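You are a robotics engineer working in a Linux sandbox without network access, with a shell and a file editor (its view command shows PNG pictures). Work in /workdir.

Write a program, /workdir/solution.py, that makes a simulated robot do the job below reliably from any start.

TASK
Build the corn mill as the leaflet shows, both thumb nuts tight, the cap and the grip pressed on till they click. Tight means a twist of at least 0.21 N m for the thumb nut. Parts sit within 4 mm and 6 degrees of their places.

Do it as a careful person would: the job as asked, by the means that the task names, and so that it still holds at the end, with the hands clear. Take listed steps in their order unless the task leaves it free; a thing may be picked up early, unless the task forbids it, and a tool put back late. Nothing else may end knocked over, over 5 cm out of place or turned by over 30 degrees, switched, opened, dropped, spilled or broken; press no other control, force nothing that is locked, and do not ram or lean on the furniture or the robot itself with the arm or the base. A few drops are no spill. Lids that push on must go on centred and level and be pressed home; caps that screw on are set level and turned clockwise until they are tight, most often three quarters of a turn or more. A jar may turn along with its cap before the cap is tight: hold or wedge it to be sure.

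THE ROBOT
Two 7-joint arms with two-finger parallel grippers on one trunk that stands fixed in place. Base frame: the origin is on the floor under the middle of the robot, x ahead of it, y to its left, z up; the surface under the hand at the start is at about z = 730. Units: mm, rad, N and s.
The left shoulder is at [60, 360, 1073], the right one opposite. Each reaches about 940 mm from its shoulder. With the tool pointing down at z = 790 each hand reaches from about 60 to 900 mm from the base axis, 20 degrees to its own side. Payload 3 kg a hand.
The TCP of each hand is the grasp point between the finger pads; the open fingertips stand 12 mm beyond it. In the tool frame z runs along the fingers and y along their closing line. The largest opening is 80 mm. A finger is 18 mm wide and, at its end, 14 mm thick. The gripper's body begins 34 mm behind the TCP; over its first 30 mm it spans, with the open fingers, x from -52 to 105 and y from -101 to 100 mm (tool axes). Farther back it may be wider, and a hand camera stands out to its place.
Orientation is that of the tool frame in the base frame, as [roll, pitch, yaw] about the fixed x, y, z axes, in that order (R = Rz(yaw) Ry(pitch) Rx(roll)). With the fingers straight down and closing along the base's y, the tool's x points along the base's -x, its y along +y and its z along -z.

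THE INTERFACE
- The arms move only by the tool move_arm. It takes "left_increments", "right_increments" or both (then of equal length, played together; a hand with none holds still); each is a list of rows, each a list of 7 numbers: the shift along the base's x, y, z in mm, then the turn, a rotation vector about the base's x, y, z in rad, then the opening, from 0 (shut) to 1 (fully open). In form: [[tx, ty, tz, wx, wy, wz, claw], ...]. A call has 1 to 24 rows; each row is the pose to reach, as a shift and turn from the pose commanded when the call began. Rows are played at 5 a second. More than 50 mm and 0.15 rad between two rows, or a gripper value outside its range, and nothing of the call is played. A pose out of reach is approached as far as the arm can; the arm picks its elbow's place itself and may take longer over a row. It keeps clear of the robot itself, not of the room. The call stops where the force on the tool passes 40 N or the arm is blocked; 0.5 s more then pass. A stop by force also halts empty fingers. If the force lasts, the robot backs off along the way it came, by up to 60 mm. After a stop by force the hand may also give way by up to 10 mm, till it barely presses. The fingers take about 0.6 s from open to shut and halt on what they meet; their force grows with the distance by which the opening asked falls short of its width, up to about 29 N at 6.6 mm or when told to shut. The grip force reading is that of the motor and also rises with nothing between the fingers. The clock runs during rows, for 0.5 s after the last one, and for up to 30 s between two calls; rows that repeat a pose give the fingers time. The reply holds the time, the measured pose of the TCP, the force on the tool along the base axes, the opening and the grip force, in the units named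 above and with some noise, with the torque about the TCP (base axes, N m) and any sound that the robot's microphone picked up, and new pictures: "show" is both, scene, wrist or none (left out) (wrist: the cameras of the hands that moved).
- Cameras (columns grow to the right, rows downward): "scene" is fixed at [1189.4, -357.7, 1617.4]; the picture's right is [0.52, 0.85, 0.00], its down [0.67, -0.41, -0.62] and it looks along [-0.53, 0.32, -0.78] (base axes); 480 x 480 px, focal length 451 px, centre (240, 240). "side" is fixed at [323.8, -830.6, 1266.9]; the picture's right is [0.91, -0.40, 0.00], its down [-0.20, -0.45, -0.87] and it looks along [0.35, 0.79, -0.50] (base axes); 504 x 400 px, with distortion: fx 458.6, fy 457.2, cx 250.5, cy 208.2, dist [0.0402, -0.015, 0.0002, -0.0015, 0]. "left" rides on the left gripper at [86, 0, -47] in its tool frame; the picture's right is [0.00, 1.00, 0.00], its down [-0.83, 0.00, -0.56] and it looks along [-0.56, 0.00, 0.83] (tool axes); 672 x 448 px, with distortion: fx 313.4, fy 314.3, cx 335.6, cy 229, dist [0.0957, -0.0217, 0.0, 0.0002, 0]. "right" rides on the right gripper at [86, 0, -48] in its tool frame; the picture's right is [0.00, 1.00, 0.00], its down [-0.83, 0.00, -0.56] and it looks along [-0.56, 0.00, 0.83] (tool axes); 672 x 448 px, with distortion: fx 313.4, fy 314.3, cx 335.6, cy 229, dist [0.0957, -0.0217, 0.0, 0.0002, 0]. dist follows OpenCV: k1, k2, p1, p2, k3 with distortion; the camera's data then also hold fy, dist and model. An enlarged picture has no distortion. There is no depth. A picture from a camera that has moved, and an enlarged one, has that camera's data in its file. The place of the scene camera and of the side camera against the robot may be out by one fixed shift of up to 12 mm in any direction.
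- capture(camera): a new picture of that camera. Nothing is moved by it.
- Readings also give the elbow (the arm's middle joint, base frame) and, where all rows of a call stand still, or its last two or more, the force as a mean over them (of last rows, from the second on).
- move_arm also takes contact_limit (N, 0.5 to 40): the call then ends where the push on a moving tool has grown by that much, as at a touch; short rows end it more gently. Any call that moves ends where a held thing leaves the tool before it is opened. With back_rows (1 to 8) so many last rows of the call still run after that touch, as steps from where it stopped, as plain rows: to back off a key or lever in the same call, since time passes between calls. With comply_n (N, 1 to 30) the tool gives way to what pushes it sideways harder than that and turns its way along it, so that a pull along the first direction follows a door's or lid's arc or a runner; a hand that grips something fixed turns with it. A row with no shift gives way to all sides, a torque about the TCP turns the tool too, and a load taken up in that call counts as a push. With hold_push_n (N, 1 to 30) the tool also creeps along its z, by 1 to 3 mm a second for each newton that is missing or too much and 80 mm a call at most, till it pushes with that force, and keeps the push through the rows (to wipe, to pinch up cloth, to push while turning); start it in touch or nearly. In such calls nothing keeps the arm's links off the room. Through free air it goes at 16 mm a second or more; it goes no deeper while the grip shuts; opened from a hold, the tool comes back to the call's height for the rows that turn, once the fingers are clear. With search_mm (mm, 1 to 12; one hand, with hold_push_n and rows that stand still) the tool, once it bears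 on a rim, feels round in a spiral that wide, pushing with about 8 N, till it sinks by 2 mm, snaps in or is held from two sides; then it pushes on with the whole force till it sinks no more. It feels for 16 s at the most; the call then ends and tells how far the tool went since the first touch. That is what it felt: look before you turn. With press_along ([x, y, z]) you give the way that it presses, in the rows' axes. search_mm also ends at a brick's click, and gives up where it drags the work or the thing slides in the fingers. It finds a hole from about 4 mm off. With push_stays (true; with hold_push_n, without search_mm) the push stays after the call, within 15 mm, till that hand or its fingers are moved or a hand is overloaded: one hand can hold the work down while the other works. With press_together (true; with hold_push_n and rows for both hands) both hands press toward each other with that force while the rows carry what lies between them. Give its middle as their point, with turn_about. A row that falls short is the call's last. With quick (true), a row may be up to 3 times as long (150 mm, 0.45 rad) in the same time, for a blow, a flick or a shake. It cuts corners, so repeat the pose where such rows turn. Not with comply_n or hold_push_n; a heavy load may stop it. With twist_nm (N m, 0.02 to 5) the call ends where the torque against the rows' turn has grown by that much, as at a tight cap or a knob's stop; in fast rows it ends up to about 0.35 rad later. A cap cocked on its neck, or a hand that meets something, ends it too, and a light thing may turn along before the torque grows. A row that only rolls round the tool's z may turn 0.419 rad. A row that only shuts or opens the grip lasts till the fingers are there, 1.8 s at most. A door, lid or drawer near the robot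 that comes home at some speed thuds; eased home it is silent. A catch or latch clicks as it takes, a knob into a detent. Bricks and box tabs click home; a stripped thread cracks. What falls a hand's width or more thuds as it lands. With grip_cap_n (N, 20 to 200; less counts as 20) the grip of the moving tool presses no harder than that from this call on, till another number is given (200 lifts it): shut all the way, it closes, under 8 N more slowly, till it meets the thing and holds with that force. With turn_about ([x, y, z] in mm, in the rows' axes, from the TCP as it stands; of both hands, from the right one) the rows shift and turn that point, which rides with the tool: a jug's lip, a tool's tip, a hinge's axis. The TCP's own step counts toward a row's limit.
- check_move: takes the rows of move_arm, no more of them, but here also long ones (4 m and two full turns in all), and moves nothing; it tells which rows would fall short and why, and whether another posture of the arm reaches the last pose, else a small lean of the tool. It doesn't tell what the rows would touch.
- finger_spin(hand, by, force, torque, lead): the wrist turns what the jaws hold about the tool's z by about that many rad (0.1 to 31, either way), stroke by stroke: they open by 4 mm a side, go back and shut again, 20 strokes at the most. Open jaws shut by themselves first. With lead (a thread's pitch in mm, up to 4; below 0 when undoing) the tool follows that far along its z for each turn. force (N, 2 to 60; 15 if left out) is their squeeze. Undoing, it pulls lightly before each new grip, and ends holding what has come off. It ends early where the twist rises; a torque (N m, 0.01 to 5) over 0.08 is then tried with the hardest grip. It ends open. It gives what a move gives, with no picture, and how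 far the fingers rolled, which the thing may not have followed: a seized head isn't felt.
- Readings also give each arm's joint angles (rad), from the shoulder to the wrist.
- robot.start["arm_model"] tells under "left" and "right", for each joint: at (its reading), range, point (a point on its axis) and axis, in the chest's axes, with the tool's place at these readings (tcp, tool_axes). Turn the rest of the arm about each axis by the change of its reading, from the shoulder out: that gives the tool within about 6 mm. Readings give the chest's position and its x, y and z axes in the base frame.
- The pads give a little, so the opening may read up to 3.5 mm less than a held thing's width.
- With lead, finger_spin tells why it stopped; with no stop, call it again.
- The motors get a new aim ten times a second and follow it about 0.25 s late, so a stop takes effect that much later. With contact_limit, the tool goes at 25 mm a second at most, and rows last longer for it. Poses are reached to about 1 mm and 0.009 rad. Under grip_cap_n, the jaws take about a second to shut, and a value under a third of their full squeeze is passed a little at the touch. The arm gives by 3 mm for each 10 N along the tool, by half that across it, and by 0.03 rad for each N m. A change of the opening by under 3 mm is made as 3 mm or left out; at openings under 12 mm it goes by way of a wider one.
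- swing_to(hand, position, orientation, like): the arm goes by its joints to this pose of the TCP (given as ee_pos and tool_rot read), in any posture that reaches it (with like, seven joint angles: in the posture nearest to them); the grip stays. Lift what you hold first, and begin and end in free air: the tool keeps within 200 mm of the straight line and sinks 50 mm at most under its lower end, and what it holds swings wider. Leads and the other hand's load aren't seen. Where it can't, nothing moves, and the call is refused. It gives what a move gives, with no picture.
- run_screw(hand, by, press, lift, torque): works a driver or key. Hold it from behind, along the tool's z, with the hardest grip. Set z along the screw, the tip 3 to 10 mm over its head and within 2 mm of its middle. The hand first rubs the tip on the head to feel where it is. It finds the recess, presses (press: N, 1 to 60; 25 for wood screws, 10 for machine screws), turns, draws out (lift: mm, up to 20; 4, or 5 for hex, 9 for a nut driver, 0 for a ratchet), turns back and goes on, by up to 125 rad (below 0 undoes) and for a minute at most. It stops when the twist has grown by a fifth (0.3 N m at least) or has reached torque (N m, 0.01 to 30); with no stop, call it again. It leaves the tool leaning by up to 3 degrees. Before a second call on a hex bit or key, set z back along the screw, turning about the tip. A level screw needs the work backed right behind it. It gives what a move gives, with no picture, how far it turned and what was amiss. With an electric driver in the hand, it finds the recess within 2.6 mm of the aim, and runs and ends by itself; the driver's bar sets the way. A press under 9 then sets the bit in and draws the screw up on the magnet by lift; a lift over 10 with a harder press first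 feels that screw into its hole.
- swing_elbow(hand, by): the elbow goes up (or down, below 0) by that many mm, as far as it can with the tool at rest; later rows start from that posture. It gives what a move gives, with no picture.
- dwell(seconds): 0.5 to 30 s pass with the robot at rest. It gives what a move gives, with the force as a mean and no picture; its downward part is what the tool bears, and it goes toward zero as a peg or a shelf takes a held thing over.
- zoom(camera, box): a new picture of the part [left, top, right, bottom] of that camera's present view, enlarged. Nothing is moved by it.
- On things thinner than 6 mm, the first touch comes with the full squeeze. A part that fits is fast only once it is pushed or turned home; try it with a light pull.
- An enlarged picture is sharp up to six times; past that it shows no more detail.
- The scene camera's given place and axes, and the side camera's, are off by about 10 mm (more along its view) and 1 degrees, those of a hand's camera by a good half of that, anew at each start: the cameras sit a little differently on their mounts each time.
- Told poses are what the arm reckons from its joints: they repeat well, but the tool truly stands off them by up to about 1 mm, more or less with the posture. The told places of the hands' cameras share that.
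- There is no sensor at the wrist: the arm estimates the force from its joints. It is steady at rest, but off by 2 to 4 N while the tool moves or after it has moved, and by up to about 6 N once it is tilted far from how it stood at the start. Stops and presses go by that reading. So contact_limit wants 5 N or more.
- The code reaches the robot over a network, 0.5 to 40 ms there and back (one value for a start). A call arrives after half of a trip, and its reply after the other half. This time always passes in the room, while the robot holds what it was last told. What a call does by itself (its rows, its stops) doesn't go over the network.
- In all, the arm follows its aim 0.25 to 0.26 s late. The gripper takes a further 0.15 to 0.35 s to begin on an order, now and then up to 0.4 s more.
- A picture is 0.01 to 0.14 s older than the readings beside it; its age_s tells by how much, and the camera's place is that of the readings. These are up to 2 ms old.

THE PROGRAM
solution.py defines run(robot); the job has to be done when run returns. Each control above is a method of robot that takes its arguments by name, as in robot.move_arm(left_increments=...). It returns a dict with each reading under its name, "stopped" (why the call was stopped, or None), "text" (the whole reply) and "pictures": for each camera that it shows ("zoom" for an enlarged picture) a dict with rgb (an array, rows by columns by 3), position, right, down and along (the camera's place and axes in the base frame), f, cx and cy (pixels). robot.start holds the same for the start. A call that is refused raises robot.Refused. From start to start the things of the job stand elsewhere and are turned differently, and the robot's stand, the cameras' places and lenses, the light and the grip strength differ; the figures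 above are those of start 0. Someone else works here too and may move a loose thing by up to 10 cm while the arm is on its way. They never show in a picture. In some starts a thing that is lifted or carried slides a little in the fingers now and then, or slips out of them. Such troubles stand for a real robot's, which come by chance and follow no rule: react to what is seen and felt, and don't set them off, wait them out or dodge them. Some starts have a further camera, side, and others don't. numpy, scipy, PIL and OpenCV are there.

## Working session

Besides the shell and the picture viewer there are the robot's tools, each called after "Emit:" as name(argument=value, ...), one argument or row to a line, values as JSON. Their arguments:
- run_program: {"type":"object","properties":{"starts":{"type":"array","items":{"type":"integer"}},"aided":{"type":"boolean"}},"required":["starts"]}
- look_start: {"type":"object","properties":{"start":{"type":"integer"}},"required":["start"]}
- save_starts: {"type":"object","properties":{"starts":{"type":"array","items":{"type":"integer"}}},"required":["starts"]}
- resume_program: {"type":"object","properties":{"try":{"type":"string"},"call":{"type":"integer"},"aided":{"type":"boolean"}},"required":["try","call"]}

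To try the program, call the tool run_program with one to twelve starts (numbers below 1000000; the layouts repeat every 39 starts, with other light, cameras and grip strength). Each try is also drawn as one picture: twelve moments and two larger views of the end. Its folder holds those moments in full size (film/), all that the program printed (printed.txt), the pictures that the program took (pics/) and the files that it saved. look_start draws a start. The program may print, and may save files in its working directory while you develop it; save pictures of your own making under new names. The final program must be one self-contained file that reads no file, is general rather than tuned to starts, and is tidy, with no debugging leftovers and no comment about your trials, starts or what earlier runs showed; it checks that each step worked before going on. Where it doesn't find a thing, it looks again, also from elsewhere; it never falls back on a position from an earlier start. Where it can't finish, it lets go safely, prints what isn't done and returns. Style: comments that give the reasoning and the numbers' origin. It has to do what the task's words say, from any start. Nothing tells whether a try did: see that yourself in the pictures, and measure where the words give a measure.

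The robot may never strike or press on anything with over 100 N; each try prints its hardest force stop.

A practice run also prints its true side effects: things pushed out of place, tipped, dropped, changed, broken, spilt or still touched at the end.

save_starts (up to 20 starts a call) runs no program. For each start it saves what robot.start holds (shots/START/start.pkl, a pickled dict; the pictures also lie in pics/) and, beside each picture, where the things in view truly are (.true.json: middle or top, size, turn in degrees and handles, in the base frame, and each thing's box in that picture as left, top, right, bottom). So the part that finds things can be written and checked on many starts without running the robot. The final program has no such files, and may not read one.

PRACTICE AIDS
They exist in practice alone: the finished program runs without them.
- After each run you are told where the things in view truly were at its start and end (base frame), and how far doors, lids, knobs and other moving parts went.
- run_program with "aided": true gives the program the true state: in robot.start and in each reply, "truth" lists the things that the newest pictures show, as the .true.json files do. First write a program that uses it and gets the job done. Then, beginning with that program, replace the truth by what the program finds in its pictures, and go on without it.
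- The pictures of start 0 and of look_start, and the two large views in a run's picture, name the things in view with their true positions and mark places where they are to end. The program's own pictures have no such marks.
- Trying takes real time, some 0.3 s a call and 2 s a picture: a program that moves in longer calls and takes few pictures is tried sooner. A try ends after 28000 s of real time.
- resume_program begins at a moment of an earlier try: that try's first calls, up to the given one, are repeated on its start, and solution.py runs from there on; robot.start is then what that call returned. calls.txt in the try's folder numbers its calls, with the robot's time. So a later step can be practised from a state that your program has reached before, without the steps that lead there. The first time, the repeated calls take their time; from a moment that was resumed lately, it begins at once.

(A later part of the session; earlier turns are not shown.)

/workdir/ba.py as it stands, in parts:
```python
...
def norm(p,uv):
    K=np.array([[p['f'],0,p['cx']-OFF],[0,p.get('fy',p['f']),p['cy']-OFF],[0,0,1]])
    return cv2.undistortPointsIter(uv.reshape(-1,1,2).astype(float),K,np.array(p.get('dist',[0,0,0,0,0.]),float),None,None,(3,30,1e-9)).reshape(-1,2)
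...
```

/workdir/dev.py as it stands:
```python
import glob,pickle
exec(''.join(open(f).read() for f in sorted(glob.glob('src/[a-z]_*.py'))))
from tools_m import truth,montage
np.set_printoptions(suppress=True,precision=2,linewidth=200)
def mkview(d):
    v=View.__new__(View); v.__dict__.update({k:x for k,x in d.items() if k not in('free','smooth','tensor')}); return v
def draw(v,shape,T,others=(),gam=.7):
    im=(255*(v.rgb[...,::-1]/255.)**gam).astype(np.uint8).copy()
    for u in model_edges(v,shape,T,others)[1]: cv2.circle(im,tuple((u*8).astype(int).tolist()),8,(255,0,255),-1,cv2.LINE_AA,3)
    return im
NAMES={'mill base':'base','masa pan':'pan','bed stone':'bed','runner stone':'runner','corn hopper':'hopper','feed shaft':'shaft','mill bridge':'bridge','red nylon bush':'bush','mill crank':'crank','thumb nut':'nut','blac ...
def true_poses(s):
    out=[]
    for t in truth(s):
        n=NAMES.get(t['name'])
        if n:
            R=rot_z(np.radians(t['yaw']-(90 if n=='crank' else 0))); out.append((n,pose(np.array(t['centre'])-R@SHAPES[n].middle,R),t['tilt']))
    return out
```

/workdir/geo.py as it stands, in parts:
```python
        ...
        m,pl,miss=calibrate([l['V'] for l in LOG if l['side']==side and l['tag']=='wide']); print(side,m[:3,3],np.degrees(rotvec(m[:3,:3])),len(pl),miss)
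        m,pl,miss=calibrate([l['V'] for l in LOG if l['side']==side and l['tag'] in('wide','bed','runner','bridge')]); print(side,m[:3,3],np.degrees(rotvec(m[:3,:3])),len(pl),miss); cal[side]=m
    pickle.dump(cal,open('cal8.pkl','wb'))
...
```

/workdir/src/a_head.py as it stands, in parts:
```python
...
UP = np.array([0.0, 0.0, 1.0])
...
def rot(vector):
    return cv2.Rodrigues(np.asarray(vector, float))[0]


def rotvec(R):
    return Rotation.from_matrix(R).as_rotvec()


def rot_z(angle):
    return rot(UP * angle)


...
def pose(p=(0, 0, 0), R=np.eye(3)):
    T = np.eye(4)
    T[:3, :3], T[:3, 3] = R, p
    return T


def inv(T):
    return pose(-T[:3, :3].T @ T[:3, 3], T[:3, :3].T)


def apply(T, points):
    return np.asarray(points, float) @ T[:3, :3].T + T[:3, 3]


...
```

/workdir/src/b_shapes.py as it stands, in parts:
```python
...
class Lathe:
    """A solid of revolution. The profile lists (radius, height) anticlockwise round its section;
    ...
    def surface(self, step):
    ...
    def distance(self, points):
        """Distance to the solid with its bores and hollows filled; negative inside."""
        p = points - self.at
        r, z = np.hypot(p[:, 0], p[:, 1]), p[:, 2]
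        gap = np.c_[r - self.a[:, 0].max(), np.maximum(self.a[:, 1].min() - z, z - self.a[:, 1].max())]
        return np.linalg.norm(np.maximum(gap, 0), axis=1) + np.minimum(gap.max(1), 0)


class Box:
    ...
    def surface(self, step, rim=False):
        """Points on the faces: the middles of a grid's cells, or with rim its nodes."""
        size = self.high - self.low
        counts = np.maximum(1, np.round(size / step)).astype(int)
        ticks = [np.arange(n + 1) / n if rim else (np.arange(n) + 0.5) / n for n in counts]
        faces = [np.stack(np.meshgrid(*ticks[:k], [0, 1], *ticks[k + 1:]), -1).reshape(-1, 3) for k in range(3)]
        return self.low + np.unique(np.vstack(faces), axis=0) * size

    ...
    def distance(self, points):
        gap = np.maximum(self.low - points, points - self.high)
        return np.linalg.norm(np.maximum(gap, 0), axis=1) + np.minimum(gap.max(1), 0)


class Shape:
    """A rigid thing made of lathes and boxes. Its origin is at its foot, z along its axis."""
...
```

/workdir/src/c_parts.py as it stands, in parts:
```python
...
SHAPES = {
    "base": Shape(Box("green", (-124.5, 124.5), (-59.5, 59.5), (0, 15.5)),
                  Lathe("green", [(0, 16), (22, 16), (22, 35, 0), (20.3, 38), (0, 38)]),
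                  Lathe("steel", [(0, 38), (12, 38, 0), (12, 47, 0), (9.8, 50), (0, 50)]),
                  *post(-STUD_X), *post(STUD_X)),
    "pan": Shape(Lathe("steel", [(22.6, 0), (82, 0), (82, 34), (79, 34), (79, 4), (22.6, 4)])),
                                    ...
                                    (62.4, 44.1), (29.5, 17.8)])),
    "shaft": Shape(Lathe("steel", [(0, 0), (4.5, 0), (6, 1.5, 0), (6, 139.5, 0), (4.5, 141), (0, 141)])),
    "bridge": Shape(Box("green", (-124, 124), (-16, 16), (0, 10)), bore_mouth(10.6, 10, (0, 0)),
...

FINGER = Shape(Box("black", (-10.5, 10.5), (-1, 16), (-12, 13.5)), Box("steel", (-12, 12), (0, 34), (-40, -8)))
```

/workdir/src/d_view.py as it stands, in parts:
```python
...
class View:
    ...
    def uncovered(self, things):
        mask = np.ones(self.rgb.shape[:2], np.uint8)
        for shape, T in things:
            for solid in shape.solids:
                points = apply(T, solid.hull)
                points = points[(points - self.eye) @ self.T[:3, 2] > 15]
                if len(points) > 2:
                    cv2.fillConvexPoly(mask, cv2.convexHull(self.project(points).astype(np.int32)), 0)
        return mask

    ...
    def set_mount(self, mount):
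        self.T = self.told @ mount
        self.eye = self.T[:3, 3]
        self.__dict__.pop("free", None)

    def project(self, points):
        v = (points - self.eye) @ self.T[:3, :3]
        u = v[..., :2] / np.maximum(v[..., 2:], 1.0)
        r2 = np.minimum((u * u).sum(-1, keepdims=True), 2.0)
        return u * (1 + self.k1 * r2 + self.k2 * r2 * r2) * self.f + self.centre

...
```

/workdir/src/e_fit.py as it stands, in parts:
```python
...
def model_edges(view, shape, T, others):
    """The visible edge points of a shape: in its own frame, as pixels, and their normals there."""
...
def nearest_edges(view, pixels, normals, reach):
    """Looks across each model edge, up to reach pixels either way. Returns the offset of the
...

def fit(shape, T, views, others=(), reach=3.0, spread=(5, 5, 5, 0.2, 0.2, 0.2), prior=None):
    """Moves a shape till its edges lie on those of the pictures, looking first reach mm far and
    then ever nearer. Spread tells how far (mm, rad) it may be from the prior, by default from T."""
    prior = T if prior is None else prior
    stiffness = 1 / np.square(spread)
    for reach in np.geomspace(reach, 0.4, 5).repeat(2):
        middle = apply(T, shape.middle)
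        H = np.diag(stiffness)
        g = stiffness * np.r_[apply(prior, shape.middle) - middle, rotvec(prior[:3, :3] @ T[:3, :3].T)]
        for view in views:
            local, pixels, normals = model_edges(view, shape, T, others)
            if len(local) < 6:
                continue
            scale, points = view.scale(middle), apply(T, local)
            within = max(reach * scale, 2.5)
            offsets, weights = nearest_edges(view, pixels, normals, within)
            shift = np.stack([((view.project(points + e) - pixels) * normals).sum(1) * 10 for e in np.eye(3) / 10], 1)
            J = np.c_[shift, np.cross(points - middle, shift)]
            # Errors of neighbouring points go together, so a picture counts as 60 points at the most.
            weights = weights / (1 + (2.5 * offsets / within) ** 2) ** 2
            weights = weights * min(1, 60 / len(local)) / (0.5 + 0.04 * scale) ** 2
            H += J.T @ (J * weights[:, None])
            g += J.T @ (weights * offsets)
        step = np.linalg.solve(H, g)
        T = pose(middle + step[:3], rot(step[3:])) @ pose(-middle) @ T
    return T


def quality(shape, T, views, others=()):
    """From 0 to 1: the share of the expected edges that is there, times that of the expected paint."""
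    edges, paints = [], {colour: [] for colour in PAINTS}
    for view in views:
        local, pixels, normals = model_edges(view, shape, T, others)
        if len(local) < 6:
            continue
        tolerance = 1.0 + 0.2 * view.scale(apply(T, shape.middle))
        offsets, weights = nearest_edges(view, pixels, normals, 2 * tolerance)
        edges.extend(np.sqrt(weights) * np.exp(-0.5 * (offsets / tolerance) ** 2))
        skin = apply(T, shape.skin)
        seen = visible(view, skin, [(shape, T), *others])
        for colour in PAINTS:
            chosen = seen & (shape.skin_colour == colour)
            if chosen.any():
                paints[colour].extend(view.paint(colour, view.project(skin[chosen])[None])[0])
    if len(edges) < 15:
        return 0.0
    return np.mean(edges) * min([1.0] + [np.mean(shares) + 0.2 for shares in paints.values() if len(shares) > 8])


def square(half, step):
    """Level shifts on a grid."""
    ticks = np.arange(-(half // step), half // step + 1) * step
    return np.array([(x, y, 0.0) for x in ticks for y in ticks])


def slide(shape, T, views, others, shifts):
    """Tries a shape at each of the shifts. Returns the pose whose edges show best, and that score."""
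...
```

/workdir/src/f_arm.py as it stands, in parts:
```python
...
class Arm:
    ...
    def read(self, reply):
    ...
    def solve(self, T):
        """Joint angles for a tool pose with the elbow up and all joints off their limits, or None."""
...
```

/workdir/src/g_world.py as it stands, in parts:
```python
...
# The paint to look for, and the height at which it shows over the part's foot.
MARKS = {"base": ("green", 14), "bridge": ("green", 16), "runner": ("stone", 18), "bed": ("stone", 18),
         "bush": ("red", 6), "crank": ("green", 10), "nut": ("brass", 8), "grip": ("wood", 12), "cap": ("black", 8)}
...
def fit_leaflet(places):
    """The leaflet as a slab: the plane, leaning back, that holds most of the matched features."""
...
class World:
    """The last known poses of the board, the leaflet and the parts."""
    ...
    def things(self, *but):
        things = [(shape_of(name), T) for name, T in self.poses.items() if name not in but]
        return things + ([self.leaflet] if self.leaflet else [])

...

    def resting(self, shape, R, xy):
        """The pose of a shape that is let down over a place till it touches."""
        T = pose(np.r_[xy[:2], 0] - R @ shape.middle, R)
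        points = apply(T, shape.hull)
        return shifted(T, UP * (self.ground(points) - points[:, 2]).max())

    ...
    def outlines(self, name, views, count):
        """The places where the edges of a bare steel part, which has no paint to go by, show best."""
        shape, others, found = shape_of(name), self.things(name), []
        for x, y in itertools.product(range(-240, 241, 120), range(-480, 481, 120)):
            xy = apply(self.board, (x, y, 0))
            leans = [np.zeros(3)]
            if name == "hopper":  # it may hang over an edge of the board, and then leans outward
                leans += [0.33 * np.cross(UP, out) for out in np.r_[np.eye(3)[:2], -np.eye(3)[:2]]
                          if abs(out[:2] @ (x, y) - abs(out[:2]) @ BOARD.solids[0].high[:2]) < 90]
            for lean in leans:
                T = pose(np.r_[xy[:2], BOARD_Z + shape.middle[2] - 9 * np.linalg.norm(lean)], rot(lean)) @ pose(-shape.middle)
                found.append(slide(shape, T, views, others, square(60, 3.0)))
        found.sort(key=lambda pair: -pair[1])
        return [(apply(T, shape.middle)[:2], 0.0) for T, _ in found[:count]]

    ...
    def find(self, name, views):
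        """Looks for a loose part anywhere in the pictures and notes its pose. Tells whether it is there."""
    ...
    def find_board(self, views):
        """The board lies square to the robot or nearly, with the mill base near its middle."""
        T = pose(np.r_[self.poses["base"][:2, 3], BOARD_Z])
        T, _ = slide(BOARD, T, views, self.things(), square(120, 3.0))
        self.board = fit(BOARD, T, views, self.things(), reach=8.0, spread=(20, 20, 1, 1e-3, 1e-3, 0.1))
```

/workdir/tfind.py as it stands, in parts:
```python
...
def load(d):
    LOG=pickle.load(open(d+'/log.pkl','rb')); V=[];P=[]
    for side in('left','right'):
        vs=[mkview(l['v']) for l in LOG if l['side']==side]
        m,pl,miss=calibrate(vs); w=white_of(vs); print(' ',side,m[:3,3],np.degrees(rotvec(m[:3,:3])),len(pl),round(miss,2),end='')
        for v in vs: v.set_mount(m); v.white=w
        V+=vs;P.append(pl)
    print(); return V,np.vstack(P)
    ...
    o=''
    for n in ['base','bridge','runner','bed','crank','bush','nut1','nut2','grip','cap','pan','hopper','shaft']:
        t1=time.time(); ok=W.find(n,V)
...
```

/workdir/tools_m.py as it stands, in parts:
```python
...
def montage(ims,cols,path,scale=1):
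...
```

View /workdir/m1.png

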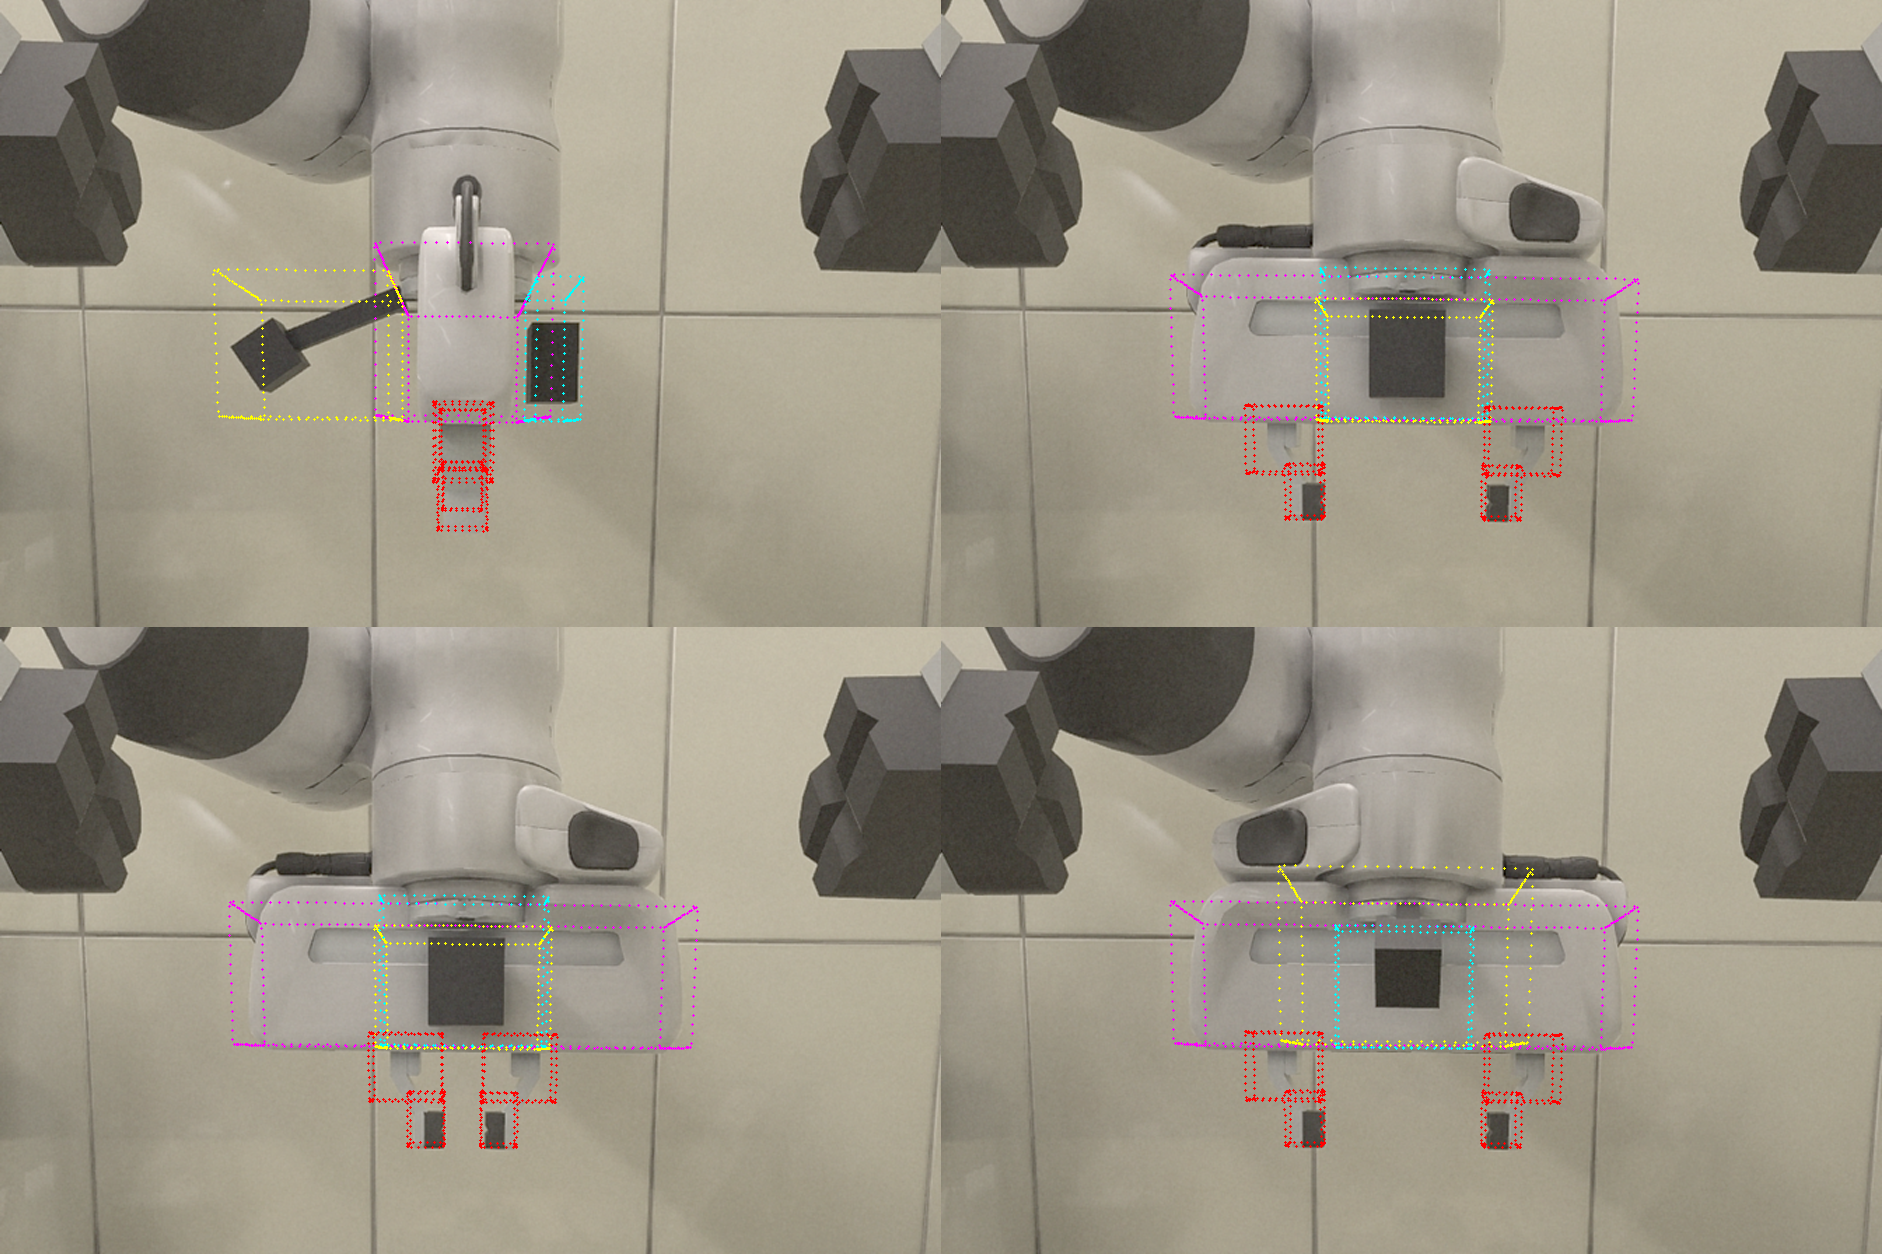

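```bash
cd /workdir && python3 - <<'E'
import re
def sub(f,a,b,n=1):
    s=open(f).read(); assert s.count(a)>=1,(f,a); open(f,'w').write(s.replace(a,b) if n==0 else s.replace(a,b,n))
# parts
sub('src/c_parts.py','''    "shaft": Shape(Lathe("steel", [(0, 0), (4.5, 0), (6, 1.5, 0), (6, 139.5, 0), (4.5, 141), (0, 141)])),''',
'''    # The shaft's worm, from 40 to 80 mm, has no plain outline and is left out.
    "shaft": Shape(Lathe("steel", [(0, 0), (4.5, 0), (6, 1.5, 0), (6, 40, 0), (0, 40)]),
                   Lathe("steel", [(0, 80), (6, 80, 0), (6, 139.5, 0), (4.5, 141), (0, 141)])),''')
sub('src/c_parts.py','''FINGER = Shape(Box("black", (-10.5, 10.5), (-1, 16), (-12, 13.5)), Box("steel", (-12, 12), (0, 34), (-40, -8)))
''','''# The shaft's socket on the board, with the foot of the shaft as its origin.
SOCKET = Shape(Lathe("cream", [(7, 0, 0), (14, 0), (14, 26), (7, 26)]))

# One finger with its pad's face at y = 0, a little oversize: the part of a picture that it covers.
FINGER = Shape(Box("black", (-10.5, 10.5), (-1, 16), (-12, 13.5)), Box("steel", (-12, 12), (0, 34), (-40, -8)))
# For clearances: a finger at its true size; the hand's body, its camera, the box at its back, the wrist.
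FINGER_POINTS = np.vstack([Box("", (-9, 9), (0, 14), (-8, 12)).surface(6, rim=True),
                           Box("", (-10, 10), (8, 28), (-34, -14)).surface(8, rim=True)])
HAND = Shape(Box("", (-24, 24), (-102, 102), (-105, -34)), Box("", (24, 106), (-18, 18), (-100, -43)),
             Box("", (-53, -24), (-20, 20), (-85, -40)),
             Lathe("", [(0, -290), (52, -290), (52, -155), (88, -150), (88, -108), (0, -100)]))
HAND_POINTS = np.vstack([box.surface(10, rim=True) for box in HAND.solids[:3]] + [HAND.solids[3].surface(16)])
''')
# fit: spread frame + mount
s=open('src/e_fit.py').read()
a=s.index('def fit('); b=s.index('def quality(')
s=s[:a]+'''def fit(shape, T, views, others=(), reach=3.0, spread=(5, 5, 5, 0.2, 0.2, 0.2), axes=np.eye(3), remount=False):
    """Moves a shape from T till its edges lie on those of the pictures, looking first reach mm far
    and then ever nearer. Spread tells how far it is likely to be from T, along and about the axes
    (mm, rad). With remount, the mount of the camera that took the views is corrected as well."""
    prior, mount = T, views[0].mount
    weigh = np.kron(np.eye(2), axes) / spread
    stiffness = np.zeros((12, 12))
    stiffness[:6, :6] = weigh @ weigh.T
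    stiffness[6:, 6:] = np.diag(1 / np.square([2, 2, 2, 0.003, 0.003, 0.003]))  # what calibrate leaves open
    size = 12 if remount else 6
    for reach in np.geomspace(reach, 0.4, 5).repeat(2):
        middle, back = apply(T, shape.middle), inv(views[0].mount) @ mount
        H = stiffness.copy()
        g = stiffness @ np.r_[apply(prior, shape.middle) - middle, rotvec(prior[:3, :3] @ T[:3, :3].T),
                              back[:3, 3], rotvec(back[:3, :3])]
        for view in views:
            local, pixels, normals = model_edges(view, shape, T, others)
            if len(local) < 6:
                continue
            scale, points, R = view.scale(middle), apply(T, local), view.T[:3, :3]
            within = max(reach * scale, 2.5)
            offsets, weights = nearest_edges(view, pixels, normals, within)
            shift = np.stack([((view.project(points + e) - pixels) * normals).sum(1) * 10 for e in np.eye(3) / 10], 1)
            J = np.c_[shift, np.cross(points - middle, shift), -shift @ R, -np.cross(points - view.eye, shift) @ R]
            # Errors of neighbouring points go together, so a picture counts as 60 points at the most.
            weights = weights / (1 + (2.5 * offsets / within) ** 2) ** 2
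            weights = weights * min(1, 60 / len(local)) / (0.5 + 0.1 * scale) ** 2
            H += J.T @ (J * weights[:, None])
            g += J.T @ (weights * offsets)
        step = np.linalg.solve(H[:size, :size], g[:size])
        T = pose(middle + step[:3], rot(step[3:6])) @ pose(-middle) @ T
        for view in views if remount else ():
            view.set_mount(view.mount @ pose(step[6:9], rot(step[9:])))
    return T


'''+s[b:]
open('src/e_fit.py','w').write(s)
sub('src/d_view.py','''        self.T = self.told @ mount
''','''        self.mount, self.T = mount, self.told @ mount
''')
# world
sub('src/g_world.py','"runner": ("stone", 18)','"runner": ("green", 34)')
sub('src/g_world.py','''            for solid in shape.solids:
                outline = ((solid.hull - shape.middle) @ rot_z(turn).T)[:, 1::-1] / 2 + half
                cv2.fillConvexPoly(inner, cv2.convexHull(np.round(outline).astype(np.int32)), 1)
''','''            for solid in shape.solids:
                outline = ((solid.hull - shape.middle) @ rot_z(turn).T)[:, 1::-1] / 2 + half
                if solid.colour == colour:
                    cv2.fillConvexPoly(inner, cv2.convexHull(np.round(outline).astype(np.int32)), 1)
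''')
sub('src/g_world.py','''            xy = apply(self.board, (x, y, 0))
            leans = [np.zeros(3)]
''','''            xy = apply(self.board, (x, y, 0))
            shifts = square(60, 3.0)
            shifts = shifts[self.room(xy + shifts + 8 * UP, others).min(0) > shape.hull[:, 0].max() / 2]
            leans = [np.zeros(3)] if len(shifts) else []
''')
sub('src/g_world.py','''            if name == "hopper":  # it''','''            if leans and name == "hopper":  # it''')
sub('src/g_world.py','''found.append(slide(shape, T, views, others, square(60, 3.0)))''','''found.append(slide(shape, T, views, others, shifts))''')
sub('src/g_world.py','''    def resting(self''','''    @staticmethod
    def room(points, things):
        """The distances of the points from each of the things, as far as these are near enough to matter."""
        distances = np.full((len(things), len(points)), 200.0)
        for row, (shape, T) in zip(distances, things):
            near = np.linalg.norm(points - apply(T, shape.middle), axis=1) < shape.radius + 100
            row[near] = shape.distance(apply(inv(T), points[near]))
        return distances

    def resting(self''')
sub('tfind.py',"'runner','bed'","'bed','runner'")
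sub('dev.py',"; return v\ndef draw","; v.mount=inv(v.told)@v.T; return v\ndef draw")
E
(OMP_NUM_THREADS=1 python3 tfind.py 0 1 4 11 13 > /tmp/tfa.txt 2>&1 &) ; OMP_NUM_THREADS=1 python3 tfind.py 18 22 29 34 36 > /tmp/tfb.txt 2>&1; sleep 10; cat /tmp/tfa.txt /tmp/tfb.txt | grep -o "^[0-9]* \|\*\*[^;]*;\|shaft[^;]*;\|runner[^;]*;\|Error.*" | tr '\n' ' '
```

```text
0      runner q0.74 e2.3 1s; **crank q0.57 e3.3 2s; **bush q0.81 e3.0 1s; **cap q0.65 e4.2 t6/0 1s; shaft q0.69 e2.7 2s; 1      **bridge q0.65 e3.0 2s; **bed q0.77 e3.3 1s; **runner q0.74 e3.1 t12/12 2s; **nut1 q0.62 e2.0 t8/0 1s; **grip q0.65 e4.3 1s; **cap q0.65 e2.6 t9/0 1s; shaft q0.67 e2.0 3s; 11      **runner q0.58 e1.6 t5/11 1s; **cap q0.65 e2.0 t8/0 1s; **shaft q0.75 e493.6 t5/0 3s; 13      runner q0.81 e1.2 1s; **grip q0.57 e7.0 t3/89 1s; shaft q0.68 e1.5 2s; 4      runner q0.84 e1.1 1s; **nut2 q0.49 e1.4 t42/90 2s; **cap q0.66 e0.2 t13/0 1s; shaft q0.72 e1.3 3s; 18      runner q0.86 e2.0 1s; **shaft q0.78 e525.7 3s; 22      runner q0.81 e0.9 1s; **cap q0.63 e1.8 t9/0 1s; shaft q0.68 e1.5 3s; 29      **runner q0.61 e5.8 t7/13 1s; **cap q0.65 e0.8 t6/0 1s; shaft q0.69 e2.2 3s; 34      runner q0.75 e2.9 1s; shaft q0.70 e1.4 3s; 36      runner q0.81 e1.7 1s; **cap q0.71 e2.1 t8/0 1s; **shaft q0.85 e466.6 2s; 
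```

```bash
cd /workdir && cat > t4.py <<'E'
from tfind import *
ims=[]
for d,s in(('runs/010_start11',11),('runs/010_start36',36)):
    V,P=load(d); W=World(); W.leaflet=fit_leaflet(P); TP=true_poses(s)
    W.find('base',V); W.find_board(V)
    for a,b,c in TP:
        if a not in('shaft','base'): W.poses[a]=b
    T=[b for a,b,c in TP if a=='shaft'][0]
    print(s,T[:3,3],W.outlines('shaft',V,5),quality(SHAPES['shaft'],fit(SHAPES['shaft'],T,V),V))
    W.find('shaft',V); T=W.poses['shaft']; print(T[:3,3])
    for v in V[7:13]: ims.append(draw(v,SHAPES['shaft'],T,W.things('shaft')))
montage(ims,4,'m1.png',.6)
E
python3 t4.py
```

```text
  left [ 7.33  5.74 -9.39] [ 0.4   0.05 -0.39] 1278 0.35  right [ 5.39  2.   -5.36] [-0.05  0.34 -0.2 ] 964 0.35
11 [640.  460.  741.5] [(array([971.11,  68.36]), 0.0), (array([641.56, 461.67]), 0.0), (array([970.95,  -6.64]), 0.0), (array([ 970.8 , -189.64]), 0.0), (array([652.96, -57.33]), 0.0)] 0.6770188843945125
[950.02  81.5  726.88]
  left [ -1.96   0.5  -11.63] [ 0.13 -0.14  0.  ] 1379 0.32  right [-2.68 -0.77 -2.24] [0.02 0.24 0.67] 938 0.41
36 [590.  410.  741.5] [(array([918.15,  87.01]), 0.0), (array([915.35, 249.01]), 0.0), (array([591.54, 411.4 ]), 0.0), (array([920.95,  84.01]), 0.0), (array([414.15,  87.79]), 0.0)] 0.6760139612614388
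[917.72  79.25 729.69]
```

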